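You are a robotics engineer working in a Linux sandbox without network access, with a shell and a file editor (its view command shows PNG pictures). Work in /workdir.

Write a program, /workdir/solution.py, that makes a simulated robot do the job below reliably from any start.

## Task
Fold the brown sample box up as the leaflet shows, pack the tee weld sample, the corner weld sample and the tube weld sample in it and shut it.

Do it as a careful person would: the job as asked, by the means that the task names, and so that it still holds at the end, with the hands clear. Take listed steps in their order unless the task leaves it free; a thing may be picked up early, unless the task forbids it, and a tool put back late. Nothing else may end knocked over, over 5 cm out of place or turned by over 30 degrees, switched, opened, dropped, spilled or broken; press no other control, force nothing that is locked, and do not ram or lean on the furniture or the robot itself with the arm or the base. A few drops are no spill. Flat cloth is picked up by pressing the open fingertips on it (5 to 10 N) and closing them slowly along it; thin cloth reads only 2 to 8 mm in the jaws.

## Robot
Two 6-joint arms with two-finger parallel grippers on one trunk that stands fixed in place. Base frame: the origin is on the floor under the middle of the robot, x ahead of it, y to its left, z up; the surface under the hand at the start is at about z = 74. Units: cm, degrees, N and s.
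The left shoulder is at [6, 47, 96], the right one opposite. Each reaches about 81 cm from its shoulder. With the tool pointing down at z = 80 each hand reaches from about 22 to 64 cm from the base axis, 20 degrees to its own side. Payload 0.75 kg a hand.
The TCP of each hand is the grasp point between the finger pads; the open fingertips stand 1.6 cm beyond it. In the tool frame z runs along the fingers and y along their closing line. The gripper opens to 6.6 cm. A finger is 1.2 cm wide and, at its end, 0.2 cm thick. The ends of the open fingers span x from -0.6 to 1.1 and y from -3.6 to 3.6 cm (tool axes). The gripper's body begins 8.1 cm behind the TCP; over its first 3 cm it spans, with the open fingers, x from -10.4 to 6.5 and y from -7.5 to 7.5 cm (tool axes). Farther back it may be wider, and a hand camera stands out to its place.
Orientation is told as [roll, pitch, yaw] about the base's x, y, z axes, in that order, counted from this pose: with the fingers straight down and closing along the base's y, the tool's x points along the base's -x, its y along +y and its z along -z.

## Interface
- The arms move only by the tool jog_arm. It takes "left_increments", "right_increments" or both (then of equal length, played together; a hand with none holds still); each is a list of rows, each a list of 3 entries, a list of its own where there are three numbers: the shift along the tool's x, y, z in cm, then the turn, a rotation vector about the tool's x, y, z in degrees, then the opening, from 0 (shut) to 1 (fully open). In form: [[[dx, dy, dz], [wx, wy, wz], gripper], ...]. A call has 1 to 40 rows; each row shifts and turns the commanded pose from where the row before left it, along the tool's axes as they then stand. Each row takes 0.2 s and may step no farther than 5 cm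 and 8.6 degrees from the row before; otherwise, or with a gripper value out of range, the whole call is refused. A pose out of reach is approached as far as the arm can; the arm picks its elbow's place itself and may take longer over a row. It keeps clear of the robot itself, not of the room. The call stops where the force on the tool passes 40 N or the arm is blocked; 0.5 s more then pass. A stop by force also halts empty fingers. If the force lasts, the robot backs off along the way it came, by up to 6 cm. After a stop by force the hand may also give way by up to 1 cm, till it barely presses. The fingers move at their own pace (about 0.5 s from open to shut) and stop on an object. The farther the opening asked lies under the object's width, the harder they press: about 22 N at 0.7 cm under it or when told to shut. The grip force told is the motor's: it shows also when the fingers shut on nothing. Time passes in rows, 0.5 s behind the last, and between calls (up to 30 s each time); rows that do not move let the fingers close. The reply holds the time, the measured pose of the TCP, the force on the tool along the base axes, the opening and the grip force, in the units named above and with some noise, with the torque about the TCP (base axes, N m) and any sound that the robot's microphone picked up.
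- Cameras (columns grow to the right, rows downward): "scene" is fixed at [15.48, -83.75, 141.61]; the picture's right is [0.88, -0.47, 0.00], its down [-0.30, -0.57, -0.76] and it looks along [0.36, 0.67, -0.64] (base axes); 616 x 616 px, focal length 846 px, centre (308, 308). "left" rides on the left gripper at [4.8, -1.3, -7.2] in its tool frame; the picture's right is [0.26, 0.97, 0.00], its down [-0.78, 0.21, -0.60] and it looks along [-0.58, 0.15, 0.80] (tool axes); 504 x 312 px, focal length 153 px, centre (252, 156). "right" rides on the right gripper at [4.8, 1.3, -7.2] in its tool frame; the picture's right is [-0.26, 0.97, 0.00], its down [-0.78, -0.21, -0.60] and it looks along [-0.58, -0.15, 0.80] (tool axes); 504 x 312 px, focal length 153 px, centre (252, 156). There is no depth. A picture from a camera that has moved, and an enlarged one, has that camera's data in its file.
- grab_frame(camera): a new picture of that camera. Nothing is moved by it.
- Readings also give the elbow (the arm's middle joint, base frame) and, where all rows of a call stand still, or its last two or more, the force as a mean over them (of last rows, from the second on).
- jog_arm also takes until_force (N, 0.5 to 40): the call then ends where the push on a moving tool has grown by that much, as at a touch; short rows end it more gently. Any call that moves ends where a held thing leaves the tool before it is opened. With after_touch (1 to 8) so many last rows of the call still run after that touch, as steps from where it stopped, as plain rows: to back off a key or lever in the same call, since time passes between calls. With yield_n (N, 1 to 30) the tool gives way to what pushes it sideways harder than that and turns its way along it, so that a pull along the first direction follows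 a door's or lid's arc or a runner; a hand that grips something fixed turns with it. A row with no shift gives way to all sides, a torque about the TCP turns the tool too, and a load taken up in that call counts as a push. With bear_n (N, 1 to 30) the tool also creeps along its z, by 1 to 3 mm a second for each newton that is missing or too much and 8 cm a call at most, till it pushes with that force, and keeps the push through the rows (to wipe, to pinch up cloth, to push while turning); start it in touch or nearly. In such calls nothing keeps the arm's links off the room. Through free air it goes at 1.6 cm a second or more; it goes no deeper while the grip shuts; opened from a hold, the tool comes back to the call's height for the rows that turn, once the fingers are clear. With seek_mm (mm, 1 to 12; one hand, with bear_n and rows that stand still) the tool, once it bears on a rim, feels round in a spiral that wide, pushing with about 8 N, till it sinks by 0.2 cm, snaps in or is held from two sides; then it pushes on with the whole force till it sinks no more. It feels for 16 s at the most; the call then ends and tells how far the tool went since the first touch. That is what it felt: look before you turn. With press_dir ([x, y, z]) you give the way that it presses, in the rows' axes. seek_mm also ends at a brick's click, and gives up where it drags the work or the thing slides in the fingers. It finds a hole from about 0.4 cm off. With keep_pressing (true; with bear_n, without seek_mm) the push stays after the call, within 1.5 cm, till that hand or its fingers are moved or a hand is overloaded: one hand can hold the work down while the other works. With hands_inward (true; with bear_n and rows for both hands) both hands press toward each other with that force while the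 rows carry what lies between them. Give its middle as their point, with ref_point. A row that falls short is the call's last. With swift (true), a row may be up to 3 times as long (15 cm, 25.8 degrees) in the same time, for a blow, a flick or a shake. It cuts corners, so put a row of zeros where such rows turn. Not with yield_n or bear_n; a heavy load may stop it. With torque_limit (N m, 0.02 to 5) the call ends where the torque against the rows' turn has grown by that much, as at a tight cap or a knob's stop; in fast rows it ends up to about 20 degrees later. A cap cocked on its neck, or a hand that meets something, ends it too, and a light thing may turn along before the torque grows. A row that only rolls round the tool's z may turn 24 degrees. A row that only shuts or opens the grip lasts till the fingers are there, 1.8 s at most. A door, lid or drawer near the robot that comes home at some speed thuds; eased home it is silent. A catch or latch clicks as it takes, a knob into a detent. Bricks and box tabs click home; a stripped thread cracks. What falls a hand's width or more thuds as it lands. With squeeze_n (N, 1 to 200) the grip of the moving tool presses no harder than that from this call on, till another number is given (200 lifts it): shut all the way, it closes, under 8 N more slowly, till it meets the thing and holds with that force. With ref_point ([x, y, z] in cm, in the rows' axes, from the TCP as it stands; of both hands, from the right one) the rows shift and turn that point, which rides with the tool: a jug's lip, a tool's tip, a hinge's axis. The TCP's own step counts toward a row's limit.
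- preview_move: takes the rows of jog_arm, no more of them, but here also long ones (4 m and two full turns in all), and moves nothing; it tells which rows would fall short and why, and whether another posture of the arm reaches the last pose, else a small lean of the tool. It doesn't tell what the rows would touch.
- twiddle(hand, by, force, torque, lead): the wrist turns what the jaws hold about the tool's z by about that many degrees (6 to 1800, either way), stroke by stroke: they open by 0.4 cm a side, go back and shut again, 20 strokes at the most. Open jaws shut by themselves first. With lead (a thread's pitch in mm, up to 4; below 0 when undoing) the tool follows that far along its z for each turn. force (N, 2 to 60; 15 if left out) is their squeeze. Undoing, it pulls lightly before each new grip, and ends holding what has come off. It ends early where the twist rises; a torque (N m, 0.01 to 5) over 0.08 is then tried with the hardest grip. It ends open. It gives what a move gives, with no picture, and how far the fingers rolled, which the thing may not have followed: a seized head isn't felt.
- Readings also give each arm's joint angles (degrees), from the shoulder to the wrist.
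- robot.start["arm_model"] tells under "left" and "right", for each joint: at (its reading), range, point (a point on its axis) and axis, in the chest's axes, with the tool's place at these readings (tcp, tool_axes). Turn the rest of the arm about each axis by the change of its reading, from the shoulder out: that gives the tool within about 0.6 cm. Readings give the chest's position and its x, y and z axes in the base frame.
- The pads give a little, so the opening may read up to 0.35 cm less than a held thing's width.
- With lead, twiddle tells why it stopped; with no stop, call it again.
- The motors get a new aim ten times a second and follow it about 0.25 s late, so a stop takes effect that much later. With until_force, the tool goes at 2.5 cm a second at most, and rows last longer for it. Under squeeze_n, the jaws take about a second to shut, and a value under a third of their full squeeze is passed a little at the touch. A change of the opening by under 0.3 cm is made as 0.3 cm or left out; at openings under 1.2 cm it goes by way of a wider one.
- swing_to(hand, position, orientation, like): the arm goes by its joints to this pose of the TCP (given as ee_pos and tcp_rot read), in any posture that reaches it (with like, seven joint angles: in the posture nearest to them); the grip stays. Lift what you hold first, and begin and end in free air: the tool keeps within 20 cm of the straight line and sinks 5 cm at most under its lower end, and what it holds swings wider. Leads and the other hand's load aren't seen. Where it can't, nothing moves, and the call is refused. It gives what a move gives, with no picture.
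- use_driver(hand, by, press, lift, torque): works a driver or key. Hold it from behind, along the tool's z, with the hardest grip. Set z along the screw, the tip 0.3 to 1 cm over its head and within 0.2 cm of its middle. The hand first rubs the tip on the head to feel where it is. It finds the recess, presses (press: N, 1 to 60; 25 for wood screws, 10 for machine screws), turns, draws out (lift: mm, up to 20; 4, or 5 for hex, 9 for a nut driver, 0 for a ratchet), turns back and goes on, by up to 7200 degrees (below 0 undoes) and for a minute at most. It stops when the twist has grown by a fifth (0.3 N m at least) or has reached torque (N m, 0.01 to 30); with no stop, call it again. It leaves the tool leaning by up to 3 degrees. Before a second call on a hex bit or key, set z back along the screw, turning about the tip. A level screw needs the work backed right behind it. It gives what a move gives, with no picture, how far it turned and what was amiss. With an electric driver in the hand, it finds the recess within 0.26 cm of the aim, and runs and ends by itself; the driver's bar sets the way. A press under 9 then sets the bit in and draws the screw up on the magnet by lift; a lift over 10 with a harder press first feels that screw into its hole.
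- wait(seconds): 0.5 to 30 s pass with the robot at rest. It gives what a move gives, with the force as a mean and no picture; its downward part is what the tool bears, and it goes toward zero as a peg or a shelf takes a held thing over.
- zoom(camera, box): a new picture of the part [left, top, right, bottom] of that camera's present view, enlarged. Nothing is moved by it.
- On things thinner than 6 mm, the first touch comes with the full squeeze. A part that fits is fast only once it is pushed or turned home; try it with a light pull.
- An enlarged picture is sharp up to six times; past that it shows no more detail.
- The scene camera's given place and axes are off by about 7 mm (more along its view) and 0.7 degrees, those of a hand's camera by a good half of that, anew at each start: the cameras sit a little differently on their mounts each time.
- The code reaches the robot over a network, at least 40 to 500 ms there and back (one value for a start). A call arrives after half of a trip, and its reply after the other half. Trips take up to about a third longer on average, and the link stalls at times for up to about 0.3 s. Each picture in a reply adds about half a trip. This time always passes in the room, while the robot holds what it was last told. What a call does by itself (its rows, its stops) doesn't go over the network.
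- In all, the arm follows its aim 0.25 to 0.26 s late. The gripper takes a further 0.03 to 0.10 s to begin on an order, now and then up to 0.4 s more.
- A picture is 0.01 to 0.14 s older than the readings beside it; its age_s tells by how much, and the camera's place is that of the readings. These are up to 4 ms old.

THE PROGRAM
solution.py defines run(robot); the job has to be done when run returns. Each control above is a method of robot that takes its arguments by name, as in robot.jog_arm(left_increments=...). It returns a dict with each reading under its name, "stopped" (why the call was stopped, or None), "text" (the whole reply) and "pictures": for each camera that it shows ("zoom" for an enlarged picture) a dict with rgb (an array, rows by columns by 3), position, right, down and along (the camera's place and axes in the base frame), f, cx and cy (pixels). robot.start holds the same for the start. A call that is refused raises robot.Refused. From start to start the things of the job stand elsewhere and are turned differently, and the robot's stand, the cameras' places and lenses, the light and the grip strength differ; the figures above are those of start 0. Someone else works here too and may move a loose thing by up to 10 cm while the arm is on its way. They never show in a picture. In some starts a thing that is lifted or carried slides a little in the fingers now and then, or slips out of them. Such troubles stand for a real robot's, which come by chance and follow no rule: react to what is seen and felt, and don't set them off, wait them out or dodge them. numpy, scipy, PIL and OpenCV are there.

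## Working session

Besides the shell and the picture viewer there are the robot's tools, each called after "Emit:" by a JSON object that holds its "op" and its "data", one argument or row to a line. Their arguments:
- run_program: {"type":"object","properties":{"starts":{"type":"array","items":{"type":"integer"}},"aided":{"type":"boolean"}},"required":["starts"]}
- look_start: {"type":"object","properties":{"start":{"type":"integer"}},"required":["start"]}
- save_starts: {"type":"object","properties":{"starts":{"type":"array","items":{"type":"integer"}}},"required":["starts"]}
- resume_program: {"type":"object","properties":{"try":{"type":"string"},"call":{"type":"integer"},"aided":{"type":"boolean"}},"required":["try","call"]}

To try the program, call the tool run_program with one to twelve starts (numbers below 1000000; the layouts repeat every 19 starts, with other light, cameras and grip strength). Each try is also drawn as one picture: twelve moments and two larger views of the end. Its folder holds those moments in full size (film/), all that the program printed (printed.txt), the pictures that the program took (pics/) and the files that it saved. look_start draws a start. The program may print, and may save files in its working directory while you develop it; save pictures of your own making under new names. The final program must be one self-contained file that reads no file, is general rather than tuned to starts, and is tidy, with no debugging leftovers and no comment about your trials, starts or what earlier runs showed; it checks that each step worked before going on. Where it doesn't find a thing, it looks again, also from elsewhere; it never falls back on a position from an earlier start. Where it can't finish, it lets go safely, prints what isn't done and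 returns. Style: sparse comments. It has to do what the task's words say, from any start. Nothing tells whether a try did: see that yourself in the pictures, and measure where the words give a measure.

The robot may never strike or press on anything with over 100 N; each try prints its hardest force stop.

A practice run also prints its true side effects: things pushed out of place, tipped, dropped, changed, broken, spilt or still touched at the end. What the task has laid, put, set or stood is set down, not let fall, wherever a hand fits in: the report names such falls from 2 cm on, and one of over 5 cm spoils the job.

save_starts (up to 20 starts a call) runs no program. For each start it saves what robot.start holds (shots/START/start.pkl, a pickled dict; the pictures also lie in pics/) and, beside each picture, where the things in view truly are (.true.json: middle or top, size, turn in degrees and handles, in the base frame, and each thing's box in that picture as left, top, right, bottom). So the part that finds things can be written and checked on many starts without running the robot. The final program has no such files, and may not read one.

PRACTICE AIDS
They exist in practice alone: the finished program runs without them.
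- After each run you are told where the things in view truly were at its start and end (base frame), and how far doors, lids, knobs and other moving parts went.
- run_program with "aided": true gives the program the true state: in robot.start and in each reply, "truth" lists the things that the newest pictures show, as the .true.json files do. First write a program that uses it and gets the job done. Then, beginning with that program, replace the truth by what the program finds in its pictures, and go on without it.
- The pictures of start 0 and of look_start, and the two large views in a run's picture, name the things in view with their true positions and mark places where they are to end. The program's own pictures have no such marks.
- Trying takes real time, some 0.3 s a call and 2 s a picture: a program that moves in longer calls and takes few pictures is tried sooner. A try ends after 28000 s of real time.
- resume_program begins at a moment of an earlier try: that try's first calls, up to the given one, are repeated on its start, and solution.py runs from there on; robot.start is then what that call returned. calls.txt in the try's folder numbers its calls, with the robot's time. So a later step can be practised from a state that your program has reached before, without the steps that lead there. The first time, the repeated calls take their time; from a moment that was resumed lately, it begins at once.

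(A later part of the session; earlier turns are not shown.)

```bash
cd /workdir && cat src/f_fold.py
```

```text
# ---------------------------------------------------------------- the tray

SIDES = (1, -1)
FLIPS = (1, -1)
TILTS = (0, 10, -10, 20, -20)
EARS = [(name, s) for s in (-1, 1) for name in ('back ear', 'front ear')]
WALLS = {name: 88 for name in [('side', 1), ('side', -1), *EARS]}
TRAY = {name: 90 for name in ('front', 'top', 'inner', ('side', 1), ('side', -1), ('front ear', 1), ('front ear', -1))}
FRONT_STANCES = [{'front': f, 'top': t, 'inner': i} for f, t, i in product(range(35, 96, 12), range(0, 91, 15), range(0, 91, 15))]
STANCES = [{'base': 0, 'back': a} for a in range(0, 72, 8)] + [{'base': a, 'back': 0} for a in range(24, 72, 8)]
TILT_STEPS = vec(0, 14, 32, 62, 92)
DRAG_SPOTS = {'base': list(product((-6, 0, 6), (-3, 3))), 'lid': list(product((-6, 0, 6), (12, 17))), 'front': list(product((-6, 0, 6), [-7.6])),
              ('side', -1): [(-11, 0)], ('side', 1): [(11, 0)]}


def resistance(width, angle, radius):
    """The force, at this radius, that bends a fresh crease of this width to the angle."""
    return 0.0165 * width * min(angle, 9 + 0.4 * angle) / radius


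class Plane:
    """The upright plane across a crease: u runs outward from the crease, z up."""

    def __init__(self, origin, outward, flip, tilt):
        self.origin, self.outward, self.out, self.flip, self.tilt = vec(*origin, 0), outward, bearing(outward), flip, tilt
        self.floor = 0.11 + 0.5 * abs(sin(tilt))

    def __repr__(self): return 'Plane%s' % ((self.origin[0], self.flip, self.tilt),)  # debug
    def vector(self, u, z):
        return self.out * u + UP * z

    def finger(self, u, z, lean=8, gap=SPAN, push=(0, 0), outer=True):
        """The waypoint that puts the outer (or inner) fingertip at (u, z), the jaws closing in this plane."""
        R = tool(self.outward + 90 * self.flip, lean, self.outward) @ ry(self.tilt * self.flip)
        p = self.origin + self.vector(u, z) + self.vector(-cos(lean), sin(lean)) * gap / 2 * (1 if outer else -1)
        return p, R, gap / SPAN, self.vector(*push)

    def outer(self, box, arm):
        """Where the outer fingertip is, as (u, z)."""
        p, R = arm.pose()
        tips = box.local([p + R[:, 1] * arm.gap / 2, p - R[:, 1] * arm.gap / 2]) - self.origin
        return vec(*max((tip @ self.out, tip[2]) for tip in tips))

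    def under_edge(self, reach, steps):
        """The outer finger leads a panel's edge up: per step the angle, how far the tip reaches below the edge, and the push."""
        return [self.finger(reach + 0.5, z) for z in (5, self.floor)] + [
            self.finger(reach * cos(a) + 0.15 * sin(a) - 0.14 * below, self.floor + reach * sin(a) - below, push=(-force, 0)) for a, below, force in steps]

    def on_face(self, radius, angle, force=0):
        c, s = cos(angle), sin(angle)
        return self.finger(radius * c - 0.15 * s, self.floor + radius * s + 0.15 * c, push=(-force * s, force * c))


def plane_ways(way, origins, outward, tilts=TILTS, check=slice(None, None, 2), dislike=0.04):
    planes = [Plane(origin, outward, flip, tilt) for origin, flip, tilt in product(origins, FLIPS, tilts)]
    return Ways(way, lambda plane: abs(plane.tilt) * dislike, planes, check=check)


class Folder(Surveyor):
    def pick_edge(self, hand, plane, reach, angle, force):
        """Lifts a flat panel by friction on its cut edge, so that it stays off the table when let go. Gives the table's height."""
        arm, start = self.rig[hand], reach + 0.4
        self.go(**{hand: plane.finger(start, 1.3)}, free=True)
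        for depth in (0.5, 0.9):
            self.go(**{hand: plane.finger(start, plane.floor - depth)}, step=0.5)
            table = plane.outer(self.box, arm)[1]
            if table > plane.floor - depth + 0.25:
                break
        depth = np.clip(arm.fk(arm.q + arm.give(arm.q, 5 * UP))[0][2] - arm.fk(arm.q)[0][2], 0.3, 0.65)
        self.go(**{hand: plane.finger(start - 0.6, table - depth, 8, SPAN - 1.2, (-force - 1, 0))}, rest=2)
        note('table', table, depth, 'edge', plane.outer(self.box, arm))
        self.go(**{hand: plane.finger(start - 0.65, table + 0.6, 8, SPAN - 1.2, (-force - 1, 0))}, step=0.11, gently=True)
        way = [plane.finger(start - 0.6 - reach * (1 - cos(a)) - a / 150, table + reach * sin(a), 8, SPAN - 1.2, (-force * cos(a), 0))
               for a in np.linspace(14, angle, 6)]
        self.go(**{hand: way}, step=reach / 20, gently=True)
        peek(self, 'lifted')
        self.go(**{hand: [plane.finger(reach * cos(0.7 * angle) + 0.3, reach * sin(0.8 * angle)), plane.finger(reach + 0.6, 1.5)]}, step=0.8)
        return table

    def side_way(self, plane):
        steps = ((7, 0.5, 2), (14, 0.7, 3), (22, 0.85, 3), (32, 1, 3), (45, 1.2, 2.8), (60, 1.2, 2.2), (75, 1.1, 2))
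        return plane.under_edge(HEIGHT, steps) + [plane.on_face(2.9, a, force) for a, force in ((90, 2), (105, 2), (120, 2), (135, 2.5), (150, 4))]

    def side_plan(self, s):
        return (plane_ways(self.side_way, [(s * SIDE_X, 0)], 90 - 90 * s, check=slice(1, None, 3), dislike=0.09),
                tip_holds([(-3 * s, 0), (-6 * s, 0)], 90 + 90 * s))

    def fold_side(self, s):
        """Folds a side well past upright and holds it there a while, so that it springs back to upright."""
        hand, plane = self.set_up(*self.side_plan(s))
        name, way, peak, table = ('side', s), self.side_way(plane), 150, 0
        if self.box.angles[name] < 10:
            self.doubts = [any_angle(name, 0, 40)]
            table = self.pick_edge(hand, plane, HEIGHT, 42, min(5 + 2 * self.whim, 9))
            self.relook({name: 14})
            if self.box.angles[name] < 8:
                return
        self.doubts = [[{name: a, ('front ear', s): -20 * (a > 70), ('back ear', s): -20 * (a > 70)} for a in range(0, 121, 8)]]
        self.go(**{hand: way[1]}, step=0.6)
        self.go(**{hand: way[2:]}, step=0.5)
        for force in (6, 8, 10, 12, 14, 14, 14):
            u, z = plane.outer(self.box, self.rig[hand])
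            angle = np.degrees(np.arctan2(z - table - HALF_CARD, u)) % 360
            if angle > peak - 2:
                break
            self.go(**{hand: plane.on_face(2.9, peak, force)}, rest=3)
        peek(self, 'peak', angle, force)
        self.go(**{hand: plane.on_face(2.9, peak, 3)})
        self.rig.wait(15)
        self.go(**{hand: [plane.on_face(3, a) for a in (130, 110, 90)] + [plane.finger(2, z) for z in (3.5, 7)]})
        self.relook(self.doubts[0][11])

    def ear_way(self, name, flip, tilt):
        """The jaws take the corner between side and ear, turn with it and squeeze it flat. They rise, to keep the ear off the card."""
        way, radius, s, t = [], 2.7, name[1], PANELS[name].away[1]
        for a in (min(self.box.angles[name], -32) - 30, -25, 0, 25, 50, 75, 100, 120, 138, 152, 172 if t > 0 else 162):
            along, face = vec(-s * sin(a), t * cos(a), 0), vec(s * cos(a), t * sin(a), 0)
            on_ear = radius * along + np.interp(a, (0, 90, 172), (0.6, 0.5, 0.15)) * face
            on_side = vec(s * np.interp(a, (0, 60, 120, 172), (1.8, 1.3, 0.5, 0.15)), -t * radius, 0)
            across = on_ear - on_side
            towards = np.degrees(np.arctan2(-across[0] * s * t, across[1] * s * t))
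            push = -face * resistance(3.4, max(a, 0), radius) * (a < 110)
            way.append((vec(s * SIDE_X, t * EAR_Y, np.interp(a, (-25, 75), (1.1, 2.3))) + (on_ear + on_side) / 2, tool(towards + 90 - 90 * flip, tilt, towards),
                        min(1, length(across) / SPAN), push))
        return [(way[0][0] + UP * 4, *way[0][1:])] + way

    def ear_plan(self, name):
        s = name[1]
        return (Ways(partial(self.ear_way, name), lambda flip, tilt: (15 - tilt) / 20, FLIPS, (15, 8, 0), check=slice(1, None, 2)),
                tip_holds([(-6 * s, 0), (-6 * s, -9), (-6 * s, 12)], 90 + 90 * s))

    def fold_ear(self, name):
        hand, *kind = self.set_up(*self.ear_plan(name))
        way = self.ear_way(name, *kind)
        self.doubts = [any_angle(name, -32, 112)]
        self.go(**{hand: way[1]}, free=True)
        self.go(**{hand: way[2:] + [(None, None, 0)] * (name[0] == 'back ear')}, step=0.6, rest=2)
        peek(self, 'flat', self.rig[hand].gap, self.tip(hand) - way[-1][0])
        folded = self.rig[hand].gap > 0.4 and length(self.tip(hand) - way[-1][0]) < 2
        back = [(p, R, grip, NO_PUSH) for p, R, grip, _ in way[-3:-8:-1]]
        self.go(**{hand: back + [(back[-1][0] + UP * 4,)]}, step=1.2)
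        self.relook({name: 96 if folded else 0})
        if not folded:
            self.box = self.box.bent({name: min(self.box.angles[name], 30)})

    def right_way(self, s, facing, lean, towards):
        R = tool(facing, lean, 90 - 90 * s + towards)
        return [(vec(s * (SIDE_X + u), 0, z), R, 0, vec(-s * force, 0, 0)) for u, z, force in ((3, 6, 0), (3, 3, 0), (0, 3, 1), (2.5, 3, 0), (2.5, 7, 0))]

    def right_plan(self):
        return *(Ways(partial(self.right_way, s), lambda facing, lean, towards: (lean == 15) * 0.3 - abs(sin(facing)) * 0.3,
                      range(0, 360, 45), (15, 30), (-45, 0, 45), check=slice(1, 3)) for s in SIDES), True

    def right_sides(self):
        """Pushes both sides upright at once, so that their edges stop the front wall."""
        plan = self.right_plan()
        hand, *kinds = self.agree(*plan)
        ways = {h: ways.way(*kind) for h, ways, kind in zip((hand, OTHER[hand]), plan, kinds)}
        self.let_go()
        self.hover(**{h: way[0] for h, way in ways.items()})
        self.doubts = [any_angle('front', 32, 96)]
        self.relook()
        self.go(**{h: way[1] for h, way in ways.items()}, free=True)
        self.go(**{h: way[2:] for h, way in ways.items()}, step=0.6)
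        self.doubts = [any_angle(('side', s), 70, 102) for s in SIDES]
        self.relook()

    def tilt_way(self, name, s, flip, lean):
        """The jaws hold a side and rear the base up about the crease of the front or back wall. Should they slip, the ear stops them."""
        t, crease = PANELS[name].away[1], PANELS[name].pivot
        p, R = vec(s * SIDE_X, 4.2 * t, 2.1), tool(90 * flip, lean, -90 * t)
        way = [(crease + A @ (p - crease), A @ R, 0, vec(0, t * along, -down))
               for A, along, down in zip(rx(-t * TILT_STEPS), (0, 0, 2, 1.5, 0), (0, 0, 7, 7, 2))]
        return [(p + vec(0, -t, z), R, 0.45, NO_PUSH) for z in (7, 0)] + way

    def tilt_plan(self, name):
        crease, card = PANELS[name].pivot, self.box.local(self.box.spots())
        card = card[card @ PANELS[name].away < 0] - crease
        return Ways(partial(self.tilt_way, name), lambda s, flip, lean: abs(lean - 35) / 20, SIDES, FLIPS, (50, 45, 40, 35, 30),
                    card=crease + card @ rx(PANELS[name].away[1] * np.r_[0, 0, TILT_STEPS])), WATCHES

    def raise_wall(self, name):
        """Creases the front or back wall against the table; it comes up when the base is set down again."""
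        hand, *kind = self.set_up(*self.tilt_plan(name))
        way, self.doubts = self.tilt_way(name, *kind), [STANCES if name == 'back' else any_angle(name, 0, 72)]
        self.go(**{hand: [way[1], (*way[2][:2], 0.45)]}, free=True)
        self.go(**{hand: way[2]}, rest=4)
        self.go(**{hand: way[3:]}, spin=4)
        peek(self, 'peak', self.tip(hand) - way[-1][0], self.rig.reply[hand + '_grip_force'])
        self.rig.wait(10)
        self.go(**{hand: [(*point[:3], NO_PUSH) for point in way[:1:-1]]}, step=1.2, spin=4, rest=2)
        self.go(**{hand: [(None, None, 0.45), (), (), way[1], way[0]]})
        self.relook({name: 44})

    def roll_way(self, plane):
        """One finger leads the inner wall over and slips off its edge; the other keeps the front wall just short of upright."""
        def lead(front, bent, at, lean, slack, push):
            top, slope = min(0.85 * bent, 90), front + bent
            u, z = (HEIGHT * bearing(front) + 0.68 * bearing(front + top) + at * bearing(slope) + HALF_CARD * bearing(slope - 90))[:2]
            gap = (HALF_CARD - u * sin(front) + z * cos(front)) / sin(front + lean) + slack + (4.2 - z) * max(cos(front + lean), 0)
            return plane.finger(u, z + HALF_CARD, lean, np.clip(gap, 0, SPAN), push, outer=False)

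        front, bent = self.box.angles['front'], min(self.box.angles['top'] + self.box.angles['inner'], 100)
        if bent < 62:
            way = [lead(f, max(b, bent), *rest) for f, b, *rest in (
                (min(front, 50) - 10, 0, 2.7, 32, 1.5, (0, 0)), (70, 12, 2.7, 32, 1.5, (-0.7, 0)), (90, 35, 2.7, 32, 1.5, (-1.5, -0.5)),
                (91, 55, 2.9, 30, 1.2, (-1.2, -1)), (89, 70, 2.6, 28, 1.3, (-0.5, -2.5)), (85, 84, 2.5, 25, 1.1, (0.5, -3.5)),
                (85, 102, 2.3, 18, 0.9, (0.5, -4.5)), (86, 120, 2.5, 10, 0.6, (0.5, -5)),
                (88, 138, 2.8, 2, 0.3, (0.5, -5)), (89, 145, 3.3, -4, 0.2, (0.5, -4)))]
            way.append(plane.finger(-2.85, 0.5 + plane.floor, -4, 3.2, (0, -3), outer=False))
        else:  # the top is creased already: the outer finger has to hold the wall up, and the inner one stays on the card's face
            way = [plane.finger(2.7 * cos(a) + HALF_CARD, 2.7 * sin(a), 44, gap, (-force, 0))
                   for a, gap, force in ((min(front, 55) - 10, SPAN, 0), (70, SPAN, 2), (90, SPAN, 5), (90, 5.4, 5))]
            way += [lead(90, b, 2.5, lean, 0, (-inward, -down)) for b, lean, inward, down in (
                (bent - 10, 30, 5, 0), (bent + 10, 20, 5, 3), (124, 10, 4, 6), (136, 3, 3, 7), (146, 0, 3, 7), (154, -2, 3, 7))]
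            way.append(plane.finger(-1.8, 0.5 + plane.floor, -4, 2, (-2, -9), outer=False))
        p, R, grip, _ = way[0]
        way[:0] = [(p + plane.vector(2.2, z), R, grip, NO_PUSH) for z in (5, 0.5)]
        return way + [plane.finger(-0.85, 0.7 + plane.floor, -4, 0.9, push, outer=False) for push in ((-1.5, 0), (0, -30))]

    def roll_plan(self):
        return (plane_ways(self.roll_way, [(x, -WALL_Y) for x in (2, 0, -2)], -90, check=[0, 1, 4, 6, 8, 10, 12, 14]),
                tip_holds([(-2, 4), (2, 4), (-5, 3), (5, 3)], 90))

    def roll_front(self):
        """Rolls the front wall over the ears, pinches it and presses the tabs into their slots."""
        hand, plane = self.set_up(*self.roll_plan())
        way, arm = self.roll_way(plane)[:-1], self.rig[hand]
        self.doubts = [FRONT_STANCES]
        self.go(**{hand: way[1]}, free=True)
        self.go(**{hand: way[2:5]}, step=0.5, spin=4)
        peek(self, 'up', self.tip(hand) - way[4][0])
        self.go(**{hand: way[5:8]}, step=0.5, spin=4)
        peek(self, 'over', self.tip(hand) - way[7][0], arm.gap - way[7][2] * SPAN)
        self.go(**{hand: way[8:-3]}, step=0.4, spin=4)
        peek(self, 'half', self.tip(hand) - way[-4][0], arm.gap - way[-4][2] * SPAN)
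        self.go(**{hand: way[-3:-1]}, step=0.4, spin=4)
        for _ in range(3):
            high = self.tip(hand)[2] - way[-2][0][2]
            peek(self, 'down', self.tip(hand) - way[-2][0], arm.gap - way[-2][2] * SPAN)
            if high < 0.25:
                break
            if high > 2:
                raise Trouble('the inner wall does not go down')
            self.go(**{hand: (self.box.local(arm.goal[0]) - UP * min(high, 0.6),)}, step=0.3)
        self.rig.heard = ''
        self.go(**{hand: [way[-1], (None, None, 0)]}, step=0.15, rest=1)
        peek(self, 'closed', arm.gap, self.tip(hand) - way[-1][0])
        for force in (20, 28, 30, 30):
            if self.rig.heard.count('click') < 2 and 0.55 < arm.gap < 3:
                self.go(**{hand: (None, None, None, (0, 0, -force))}, rest=5)
        p, clicked = self.tip(hand), 'click' in self.rig.heard
        self.go(**{hand: [(p, None, None, NO_PUSH), (None, None, 0.6 if clicked else 1), (), (p + UP * 7,)]})
        if clicked:
            self.box, self.locked, self.doubts = self.box.bent(TRAY), [*TRAY, *EARS], []
        else:
            self.rig.wait(8)
        self.relook()

    def drag_way(self, place, hand, spot, facing):
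        """A fingertip, pressed on the card, goes along with it to a place."""
        R = self.box.axes.T @ tool(facing, 20, 110 * self.rig[hand].side)
        points = [self.box.local(self.box.towards(place, t).world(spot + UP * (2 * HALF_CARD + lowest(R)))) for t in np.linspace(0, 1, 7)]
        return [(p, R, 0, (0.3 * d / max(length(d), 0.01) - UP) * self.press) for p, d in zip(points, np.gradient(points, axis=0))]

    def stroke(self, place):
        """The fingertips' ways for one drag to a place: with both hands or, if the blank need not turn, with one. Or None."""
        spots, options = [vec(*spot, 0) for name, some in DRAG_SPOTS.items() if self.box.angles.get(name, 0) < 10 for spot in some], []
        for h in HANDS:
            ways = Ways(partial(self.drag_way, place, h), lambda spot, facing: abs(facing) / 200, spots, (0, 60, -60, 120, -120), check=slice(0, None, 2))
            kinds, bodies, margins = self.postures(h, ways)
            margins = np.minimum(margins, apart(bodies[:, 0, 0], self.card_balls(above=1)))
            options.append([(h, ways.kinds[k], b, min(m, 3), ways.cost[k]) for k, b, m in zip(kinds, bodies, margins) if m > 0])
        best, choice = -np.inf, ()
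        for left, right in product(*options):
            spread = length(left[1][0] - right[1][0])
            bonus = min(spread, 24) / 6 - left[4] - right[4]
            if spread > 11 and min(left[3], right[3]) + bonus > best:
                least = min(left[3], right[3], apart(left[2], right[2]).min())
                if least > 0.3 and least + bonus > best:
                    best, choice = least + bonus, (left, right)
        if not choice and abs(wrap(place[2] - self.box.place[2])) < 1:
            choice = sorted(options[0] + options[1], key=lambda o: o[4] - o[3] + length(o[1][0] - MIDDLE) / 5)[:1]
        return {h: self.drag_way(place, h, *kind) for h, kind, *_ in choice}

    def drag_stops(self, place):
        """The places by which the blank gets to a place without touching the leaflet: straight, or turning where there is room."""
        def leeway(box):
            return min(apart(self.card_balls(box), self.leaflet), 2 * self.inland(box.world(MIDDLE)) - 12)

        best, goal = (np.inf, None), Box(place, self.box.angles)
        least, ends = min(leeway(self.box), leeway(goal), 2) - 0.3, [box.world(MIDDLE) for box in (self.box, goal)]
        for shift in sorted(product(range(-9, 10, 3), range(-9, 10, 3), [0]), key=length):
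            middle = ends[1] + shift
            turning = [centred(middle, box.place[2]).bent(box.angles) for box in (self.box, goal)]
            for boxes in ([self.box, goal], [self.box, *turning, goal])[int(length(ends[1] - ends[0]) > 10):]:
                if all(leeway(a.towards(b.place, t)) > least for a, b in zip(boxes, boxes[1:]) for t in np.linspace(0, 1, 13)):
                    return [b.place for a, b in zip(boxes, boxes[1:]) if a.off(b.place) > 1]
        raise Trouble('there is no room to turn the blank')

    def drag(self, place):
        """One stroke of the blank's way to a place."""
        stop = (self.drag_stops(place) or [place])[0]
        turn_left = abs(wrap(stop[2] - self.box.place[2]))
        stops = [self.box.towards(stop, 1 / parts).place for parts in np.ceil(turn_left / 65 + 0.01) + np.arange(3)]
        for stop_now in stops + [centred(Box(stop).world(MIDDLE), self.box.place[2]).place]:
            ways = self.stroke(stop_now)
            if ways:
                break
        else:
            raise Trouble('the hands cannot drag the blank')
        note('drag', {h: w[0][0][:2] for h, w in ways.items()}, stop_now)
        self.let_go()
        self.hover(**{h: (ways[h][0][0] + UP * 6, *ways[h][0][1:]) if h in ways else self.local_aside(h) for h in HANDS})
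        if self.relook() > 2:
            raise Trouble('the blank has moved')
        self.go(**{h: (way[0][0] + UP,) for h, way in ways.items()}, free=True)
        self.go(**{h: [way[0][:3], (None, None, None, -self.press * UP)] for h, way in ways.items()}, step=0.5)
        self.go(**ways, step=0.9)
        for _ in range(3):
            misses = {h: (self.box.world(way[-1][0]) - self.rig[h].pose()[0]) * [1, 1, 0] for h, way in ways.items()}
            note('  misses', *misses.values())
            if max(map(length, misses.values())) > 0.3:
                self.rig.move({h: [(self.rig[h].goal[0] + miss,)] for h, miss in misses.items()}, step=0.8)
        self.go(**{h: [(self.tip(h) + UP * z, None, None, -force * UP) for z, force in ((0, self.press), (1, 0), (8, 0))] for h in ways})
        wanted, self.box = self.box.off(stop_now), Box(stop_now, self.box.angles)
        if self.relook() > 0.6 * wanted:
            self.press = min(self.press + 2, 12)
        note('  dragged', wanted, self.box.off(stop_now), self.press)

    def local_aside(self, hand):
        p, R, grip = self.aside(hand)
        return self.box.local(p), self.box.axes.T @ R, grip
```

```bash
cd /workdir && cat src/e_job.py
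```

```text
# ---------------------------------------------------------------- moving about and looking

OTHER = {'left': 'right', 'right': 'left'}
NO_PUSH = (0, 0, 0)


def tool(facing, lean=0., towards=0.):
    """Fingers down with the hand's camera on the side `facing`, the hand then leant over `towards`; both are bearings."""
    return turn(vec(-sin(towards), cos(towards), 0) * lean) @ rz(facing + 180) @ DOWN


def lowest(R):
    """How far a corner of the shut fingertips hangs below their middle."""
    return 0.5 * abs(R[2, 0]) + 0.2 * abs(R[2, 1])


def apart(a, b):
    """The least gap between two sets of balls, over any leading axes."""
    far = (a[..., :3]**2).sum(-1)[..., None] + (b[..., :3]**2).sum(-1)[..., None, :] - 2 * a[..., :3] @ b[..., :3].swapaxes(-1, -2)
    return (np.sqrt(np.maximum(far, 0)) - a[..., 3:] - b[..., None, :, 3]).min((-1, -2), initial=99)


def as_balls(points, radius=0.3):
    return np.concatenate([points, np.full((*points.shape[:-1], 1), radius)], -1)


def in_step(free):
    """The quickest way through a table of which steps of two routes may be held at once, or None."""
    ways = {(0, 0): [(0, 0)]}
    for i, j in np.argwhere(free):
        before = [ways[k] for k in ((i - 1, j - 1), (i - 1, j), (i, j - 1)) if k in ways]
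        if before:
            ways[i, j] = min(before, key=len) + [(i, j)]
    return ways.get((free.shape[0] - 1, free.shape[1] - 1))


def any_angle(name, low, high):
    return [{name: a} for a in range(low, high + 1, 8)]


class Ways:
    """All kinds of a hand's way through waypoints (p, R, opening, push) in the box's axes, and what each kind costs.
    check picks the waypoints to try for room; card gives, for each of them, points of card that go along."""

    def __init__(self, way, cost, *choices, check=slice(None), card=np.zeros((1, 0, 3))):
        self.way, self.kinds, self.card = way, list(product(*choices)), card
        self.cost = np.array([cost(*kind) for kind in self.kinds], float)
        ways = [way(*kind) for kind in self.kinds]
        self.p, self.R, self.grip, self.push = (np.array([[point[i] for point in way] for way in ways], float)[:, check] for i in range(4))


def tip_holds(spots, away):
    """The shut fingertips press the card on the table."""
    def way(spot, lean, towards, facing):
        R = tool(away + towards + facing, lean, away + towards)
        return [(vec(*spot, 2 * HALF_CARD + lowest(R) + z), R, 0, -force * UP) for z, force in ((5, 0), (1, 0), (0, 0), (0, 16))]

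    return Ways(way, lambda spot, lean, towards, facing: 0.005 * lean - 0.3 * cos(facing),
                spots, (12, 26, 40), range(-90, 91, 30), range(0, 360, 45), check=slice(-1, None))


def watch_way(side, distance, facing, lean):
    return [(MIDDLE + bearing(side) * distance + UP * 16, tool(side + facing, lean, side), 1, NO_PUSH)]


WATCHES = Ways(watch_way, lambda side, distance, facing, lean: distance / 16 - lean / 60 + 0.3 * (facing == 0),
               range(0, 360, 30), (15, 22, 29, 38), (0, 70, -70), (0, 18))


class Bench:
    def __init__(self, robot):
        self.robot, self.rig, self.rng = robot, Rig(robot), np.random.default_rng(0)
        self.box = self.anchor = self.holding = self.scene = None
        self.leaflet, self.table, self.sightings, self.surveyed = np.zeros((0, 4)), None, [], []
        self.samples, self.places, self.doubts, self.locked = {}, {}, [], []
        self.whim, self.press = 0, 7

    def inland(self, points):
        """How far points lie within the table's edges."""
        return -(points[..., :2] @ self.table[:, :2].T + self.table[:, 2]).max(-1)

    def room(self, bodies):
        """Clearance of an arm from the table, the robot's stand and the leaflet."""
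        (x, y, z, radius), foot = np.moveaxis(bodies, -1, 0), self.rig['left'].shoulder
        stand = np.hypot(np.maximum(x - 17.5, 0), np.maximum(z - 83.5, 0)) - radius
        post = np.hypot(np.hypot(x - foot[0], np.abs(y) - foot[1]), np.maximum(z - foot[2] - 2, 0)) - 10.5 - radius
        return np.min([stand.min((-1, -2)), post[..., :len(HAND_BALLS)].min((-1, -2)), (z - radius)[..., 0, 6:].min(-1) - TABLE,
                       apart(bodies[..., 0, :, :], self.leaflet)], 0)

    def card_balls(self, box=None, above=-1):
        points = (box or self.box).spots() if self.box else np.zeros((0, 3))
        return as_balls(points[points[:, 2] > TABLE + above])

    def postures(self, hand, ways):
        """The kinds of a way that a hand can take, the arm's balls along each, and the margin that each leaves."""
        arm, B = self.rig[hand], self.box.axes
        q = arm.solve(self.box.world(ways.p), B @ ways.R)
        ease = arm.ease(q).min(1) * (np.abs(np.diff(q, axis=1)) < (120, 120, 120, 60, 120, 120)).all((1, 2))
        kinds = np.flatnonzero(ease > 0)
        q, push = q[kinds], ways.push[kinds] @ B.T
        bodies, ease = arm.bodies(q, ways.grip[kinds], push), np.minimum(ease[kinds], arm.ease(arm.commanded(q, push)).min(1) + 2)
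        backing = np.where(push[..., 2] < -5, self.inland(self.box.world(ways.p[kinds])) - 1, 99)
        beside = apart(bodies[:, :, 0, 6:], as_balls(self.box.world(ways.card)))
        room = np.concatenate([self.room(some) for some in np.array_split(bodies, len(bodies) // 60 + 1)])
        margins = np.min([ease / 4, room.min(1), backing.min(1), beside.min(1)], 0)
        return kinds[margins > 0], bodies[margins > 0], margins[margins > 0]

    def share(self, ways, holds=None, touching=False, hands=HANDS):
        """The margin, the working hand, the kind of its way and that of the other hand's hold, at their best; or None."""
        best, choice = -np.inf, None
        for hand in hands:
            kinds, swept, margins = self.postures(hand, ways)
            costs = ways.cost[kinds] - 0.1 * np.minimum(margins, 6) + self.whim * self.rng.random(len(kinds))
            margins, spots, rooms, prices = np.minimum(margins, 3), [0], np.array([3]), 0
            if holds and len(kinds):
                spots, held, rooms = self.postures(OTHER[hand], holds)
                held, prices = held[:, -1], holds.cost[spots] + self.whim * self.rng.random(len(spots))
                if not touching:
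                    rooms = np.min([rooms] + [apart(held[:, 0], card) + spare for card, spare in (
                        (self.card_balls(above=1), 1.5), (self.card_balls(above=6), 0.7), (as_balls(self.box.world(ways.card.reshape(-1, 3))), -3))], 0)
                if self.holding and self.holding[0] != hand:
                    p, R = self.holding[1][-1][:2]
                    prices = prices - ((length(holds.p[spots, -1] - p) < 0.01) & (np.abs(holds.R[spots, -1] - R).max((1, 2)) < 0.01))
            for i in np.argsort(costs - margins)[:10 * bool(len(spots))]:
                least = np.minimum(rooms, margins[i])
                if holds and (least - prices).max() - costs[i] > best:
                    least = np.minimum(least, apart(held, np.concatenate(swept[i], 1)).min(1))
                scores = np.where(least > 0, least - prices - costs[i], -np.inf)
                k = scores.argmax()
                if scores[k] > best:
                    best, choice = scores[k], (least[k], hand, ways.kinds[kinds[i]], holds and holds.kinds[spots[k]])
        return choice

    def agree(self, *plan):
        choice = self.share(*plan)
        if not choice:
            raise Cramped(*plan)
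        note('share', choice)
        return choice[1:]

    def route(self, arm, p, R, rise, back):
        """Joint angles along a way that goes up and out to the arm's own side, across by the joints, and back down."""
        def leg(p, R, near):
            top = vec(*p[:2], max(p[2], TABLE + rise))
            return [arm.ik(point, R, near) for point in [p] + [top] * int(top[2] > p[2]) + [top + vec(0, arm.side * back, 0)] * (back > 0)]

        knots = leg(*arm.goal, arm.q + arm.offset) + leg(p, R, arm.solve(p, R))[::-1]
        if any(q is None for q in knots):
            return None
        route = knots[:1]
        for a, b in zip(knots, knots[1:]):
            P, Q = arm.fk(np.linspace(a, b, 5))
            n = max(length(np.diff(P, axis=0)).max(), length(turn_of(Q[:-1].swapaxes(1, 2) @ Q[1:])).max() / 3.5)
            route += list(np.linspace(a, b, int(np.ceil(n)) + 1)[1:])
        return np.array(route)

    def routes(self, hand, goal, card):
        """A hand's routes that keep clear of the room and the card, with the arm's balls along them."""
        arm, found = self.rig[hand], []
        if goal is None:
            return [([None], arm.bodies(arm.q + arm.offset, arm.grip, arm.push)[None])]
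        for back in (0, 7, 15):
            clear = []
            for rise in (0, 7, 10, 14, 19, 25):
                route = self.route(arm, *goal[:2], rise, back) if len(clear) < 2 else None
                if route is not None:
                    balls = arm.bodies(route, max(arm.grip, goal[2]))
                    gaps = np.c_[self.room(balls) - 1, apart(balls[:, 0], card) - 1, balls[:, 0, 0, 2] - TABLE - 5, arm.ease(route) / 4 - 1]
                    if (gaps > np.minimum(np.minimum(gaps[0], gaps[-1]), 0.5) - 0.4).all():
                        clear.append((route, balls))
            found += clear
        return found

    def travel(self, **goals):
        """Takes hands through free air to (p, R, opening), given in the base frame."""
        card, best = self.card_balls(), None
        pairs = product(*[self.routes(h, goals.get(h), card) for h in HANDS])
        for (left, a), (right, b) in sorted(pairs, key=lambda pair: max(len(route) for route, _ in pair)):
            if best is None or max(len(left), len(right)) < len(best):
                gaps = apart(a[:, None], b).min(-1)
                steps = in_step(gaps > min(2.5, gaps[0, 0] - 0.3, gaps[-1, -1] - 0.3))
                if steps and (best is None or len(steps) < len(best)):
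                    best = [{'left': left[i], 'right': right[j]} for i, j in steps]
        if best is None:
            raise Trouble('there is no free way for the hands')
        self.rig.play({h: [(*self.rig[h].fk(step[h]), goals[h][2], np.zeros(3)) for step in best[1:] or best] for h in goals}, free=True, swift=True)

    def aside(self, hand):
        side = self.rig[hand].side
        return vec(28, 32 * side, TABLE + 20), tool(80 * side), 1

    def reach(self, **goals):
        """Like travel, but where no way is free the hands draw back first."""
        try:
            self.travel(**goals)
        except Trouble as trouble:
            if 'free way' not in str(trouble):
                raise
            self.travel(**{h: self.aside(h) for h in goals})
            self.travel(**goals)

    def hover(self, **goals):
        self.reach(**{h: (self.box.world(p), self.box.axes @ R, grip) for h, (p, R, grip, *_) in goals.items()})

    def go(self, step=1.5, spin=6., free=False, rest=0, gently=False, **ways):
        """Moves hands through waypoints (p, R, opening, push) given in the box's axes; None keeps a value."""
        B = self.box.axes
        maps = (self.box.world, lambda R: B @ R, float, lambda f: B @ vec(*f))
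        ways = {h: [[None if v is None else f(v) for v, f in zip(point, maps)] for point in (way if isinstance(way, list) else [way])]
                for h, way in ways.items()}
        self.rig.move(ways, step, spin, free, rest, gently=gently)
        if self.anchor:  # the card goes along with the fingertip that holds it down
            hand, before = self.anchor
            self.anchor = (hand, self.rig[hand].pose()[0])
            self.box = Box(self.box.place + (self.anchor[1] - before) * [1, 1, 0], self.box.angles)

    def tip(self, hand):
        return self.box.local(self.rig[hand].pose()[0])

    def view(self, camera):
        arm = self.rig.arms.get(camera)
        view = View(self.robot.grab_frame(camera=camera)['pictures'][camera], arm)
        view.eye, view.axes = view.pose(arm.mount, arm.offset) if arm else self.scene or view.given
        return view

    def relook(self, hoped=()):
        """Finds the box afresh, with those angles that the step in hand has left in doubt. Gives how far off it was."""
        views, expected = [self.view(camera) for camera in (*HANDS, 'scene')], self.box.bent(dict(hoped))
        slack = [any_angle(name, int(a) - 48, int(a) + 24) for name, a in expected.angles.items() if abs(a) > 10 and name not in self.locked]
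        anything, fits = self.doubts + [STANCES] * bool(self.locked) + slack, []
        passes = [(None, 14, self.doubts), ({}, 14, self.doubts), (None, 4, []), ({}, 14, anything)]
        if expected.angles['lid'] > 20:
            passes.append(({'base': 0, 'back': 44, 'lid': 40}, 14, anything))
        for sought, first, doubts in passes:
            box = expected if sought is None else search_box(views, expected.bent(sought))
            doubted = {name for options in doubts or self.doubts for option in options for name in option}
            for reaches in ((first, first // 2 + 1), (min(first, 6), 3, 2)):
                for options in doubts:
                    box = likeliest(views, [box] + [box.bent(option) for option in options])
                loose = {k: 8 if k in doubted else 2 for k in CREASES if (box.angles[k] or k in doubted) and k not in self.locked}
                box, matched, missed = place_box(views, box, loose, reaches=reaches)
            looked(self, views, box, matched, missed, sought is not None)
            fits.append(((missed + 20) / (matched + 1), box))
            if missed < 0.15 * (matched - 50):
                break
        misfit, box = min(fits, key=lambda fit: fit[0] * (1 if fit is fits[0] else 1.3))
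        if misfit > (0.45 if self.doubts or box.off(expected.place) > 1 else 1.5):
            raise Trouble('the box is not to be seen as it should be')
        self.box, self.doubts = box, []
        return box.off(expected.place)

    def let_go(self):
        if self.holding:
            hand, hold = self.holding
            shift = (self.tip(hand) - hold[-1][0]) * [1, 1, 0]
            self.anchor = self.holding = None
            self.go(**{hand: [(p + shift, *rest) for p, *rest in hold[-2::-1]]})

    def set_up(self, ways, holds=WATCHES):
        """Shares out a step, brings one hand to its start and the other to hold or watch, and looks again."""
        hand, kind, grip = self.agree(ways, holds)
        other, start, hold = OTHER[hand], ways.way(*kind)[0], holds.way(*grip)
        if self.holding and self.holding[0] == other and all(map(np.allclose, self.holding[1][-1], hold[-1])):
            try:
                self.hover(**{hand: start})
            except Trouble:
                self.let_go()
        else:
            self.let_go()
        if not self.holding:
            self.hover(**{hand: start, other: hold[0]})
        if self.relook() > 2:
            raise Trouble('the box has moved')
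        if len(hold) > 1 and not self.holding:
            self.go(**{other: hold[1]}, free=True)
            self.anchor, self.holding = (other, self.rig[other].pose()[0]), (other, hold)
            self.go(**{other: hold[2:]}, step=0.5)
        return hand, *kind

    def withdraw(self):
        """Eases off, lets go of whatever the jaws hold and takes the hands up and away."""
        self.anchor = self.holding = self.rig.carrying = None
        for h, arm in self.rig.arms.items():
            p, R = arm.pose()
            if p[2] < TABLE + 15:
                grip = min(1, arm.gap / SPAN + 0.3) if arm.grip < 0.1 and arm.gap > 0.12 else arm.grip
                try:
                    self.rig.move({h: [(p, R, None, np.zeros(3)), (None, None, grip), (), (p - 3 * R[:, 2],), (p - 3 * R[:, 2] + 4 * UP,)]})
                except Trouble:
                    continue
        self.travel(**{h: self.aside(h) for h in HANDS})
        if self.rig.adrift:
            self.rig.restate()

    def recover(self):
        """Draws back after trouble and finds the box again; if that fails it stays in doubt."""
        self.doubts = self.doubts or [[]]
        for step in (self.withdraw, self.relook):
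            try:
                step()
            except Trouble as trouble:
                note('TROUBLE in recovery', trouble)
                continue


class Surveyor(Bench):
    def sight(self, view, box):
        """Corrects a view's pose by the flat blank. Gives how surely, or None if the blank isn't where it should be."""
        pose = (view.eye, view.axes)
        _, cover, matched, missed = place_camera(view, box)
        if matched > 50 and missed < 0.12 * matched:
            return cover
        view.eye, view.axes = pose

    def find_blank(self, views):
        best = (100, None)
        for box in blank_guesses(views):
            score = 0
            for view in views:
                pose = (view.eye, view.axes)
                _, _, matched, missed = place_camera(view, box)
                view.eye, view.axes = pose
                score += max(matched - 2 * missed, 0)
            best = max(best, (score, box), key=lambda b: b[0])
        return best[1]

    def find_things(self):
        """Finds the flat blank and the leaflet, from other places too if need be."""
        views = [View(self.robot.start['pictures'][camera], self.rig.arms.get(camera)) for camera in ('scene', *HANDS)]
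        for x, y, facing in ((28, 32, 80), (28, 14, 0), (30, 36, 150), (28, 32, 80)):
            self.box = self.find_blank(views)
            if self.box:
                for view in views:
                    self.sight(view, self.box)
                self.leaflet = find_leaflet(views)
                if len(self.leaflet):
                    return
            self.travel(**{h: (vec(x, y * arm.side, TABLE + 27), tool(facing * arm.side), 1) for h, arm in self.rig.arms.items()})
            views = [self.view(camera) for camera in ('scene', *HANDS)]
        if not self.box:
            raise Trouble('could not find the blank')

    def outlooks(self, hand, count):
        """Postures from which a hand's camera sees much of the blank, unlike each other and in a short round."""
        arm, draw = self.rig[hand], partial(self.rng.uniform, size=1500)
        R = np.array(list(map(tool, draw(-110, 110) + 90 * arm.side, draw(0, 35), draw(0, 360))))
        p = self.box.world(MIDDLE) + np.outer(draw(8, 18), UP) + rz(90 * arm.side + draw(-70, 70))[..., 0] * draw(0, 28)[:, None]
        q = arm.solve(p, R)
        fit = np.flatnonzero((arm.ease(q) > 10) & (self.room(arm.bodies(np.nan_to_num(q), 1)) > 3))
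        if len(fit) < count:
            raise Trouble('the %s hand cannot look at the blank' % hand)
        rim = self.box.world(np.concatenate([panel.corners for panel in PANELS.values()]))
        d = (rim - (p + R @ arm.camera[0])[:, None]) @ R @ arm.camera[1]
        u, v = np.moveaxis(d[..., :2] / np.maximum(d[..., 2:], 0.1), -1, 0)
        seen = (np.abs(u) < 1.55) & (v > -0.97) & ((v < -0.3) | (np.abs(u) < 0.3) & (v < 0.5))
        fit = sorted(fit, key=lambda i: -(seen[i] / np.maximum(length(d[i]), 22)).sum())[:max(len(fit) // 4, count)]
        chosen = fit[:1]
        while len(chosen) < count:
            chosen.append(max(fit, key=lambda i: length((q[chosen] - q[i]) * [2, 2, 2, 1, 1, 0.5]).min()))
        return [(p[i], R[i], 1) for i in sorted(chosen, key=lambda i: q[i, 5], reverse=bool(q[chosen, 5].mean() < arm.q[5]))]

    def survey(self, count):
        """Looks at the flat blank from several sides, which also tells how the arms and cameras truly sit."""
        before, sightings = self.view('scene'), []
        for h in HANDS:
            for i, goal in enumerate(self.outlooks(h, count)):
                self.reach(**{h: goal}, **({} if i else {OTHER[h]: self.aside(OTHER[h])}))
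                view = self.view(h)
                sightings.append((view, self.sight(view, self.box), len(self.surveyed)))
        self.travel(**{h: self.aside(h) for h in HANDS})
        after = self.view('scene')
        changed = (before.kind * after.kind < 0).sum() / max(after.card.sum(), 1)
        sightings = [s for s in sightings if s[1] is not None]
        note('survey', len(sightings), changed)
        if changed > 0.02 or any(sum(s[0].arm.name == h for s in sightings) < count / 2 for h in HANDS):
            return None
        self.sightings += sightings
        self.surveyed = calibrate(self.rig.arms, self.sightings, self.surveyed + [self.box])
        self.box, views = self.surveyed[-1], [view for view, _, _ in sightings]
        for arm in self.rig.arms.values():
            arm.goal = arm.pose()
        for view in views:
            view.eye, view.axes = view.pose(view.arm.mount, view.arm.offset)
        place_camera(after, self.box, 1.2, 1.2)
        self.scene = (after.eye, after.axes)
        return views + [after] + [self.view(h) for h in HANDS]

    def take_stock(self, count):
        for _ in range(4):
            try:
                views = self.survey(count)
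                if views:
                    return views
            except Trouble as trouble:
                note('TROUBLE survey', trouble)
                self.recover()
                self.doubts = []
            self.box = self.find_blank([self.view(camera) for camera in ('scene', *HANDS)]) or self.box
        raise Trouble('could not get a steady look at the blank')

    def spot_samples(self, views, near=None):
        """Notes the samples that the views show on the table, or near a place."""
        allowed = (self.inland(GRID) > 0) & (length(GRID[..., :2]) < 80) & (gap_to(self.leaflet, GRID) > 5)
        found = find_samples(views, self.box, allowed & (near is None or length(GRID[..., :2] - near[:2]) < 16), self.samples)
        for name, place in found.items():
            for other, old in list(self.samples.items()):
                if other not in found and length(old[:2] - place[:2]) < 2.5:
                    self.samples[other] = self.samples.get(name)
            self.samples = {k: v for k, v in self.samples.items() if v is not None}
        self.samples.update(found)
        spotted(self, views, found)
        return found
```

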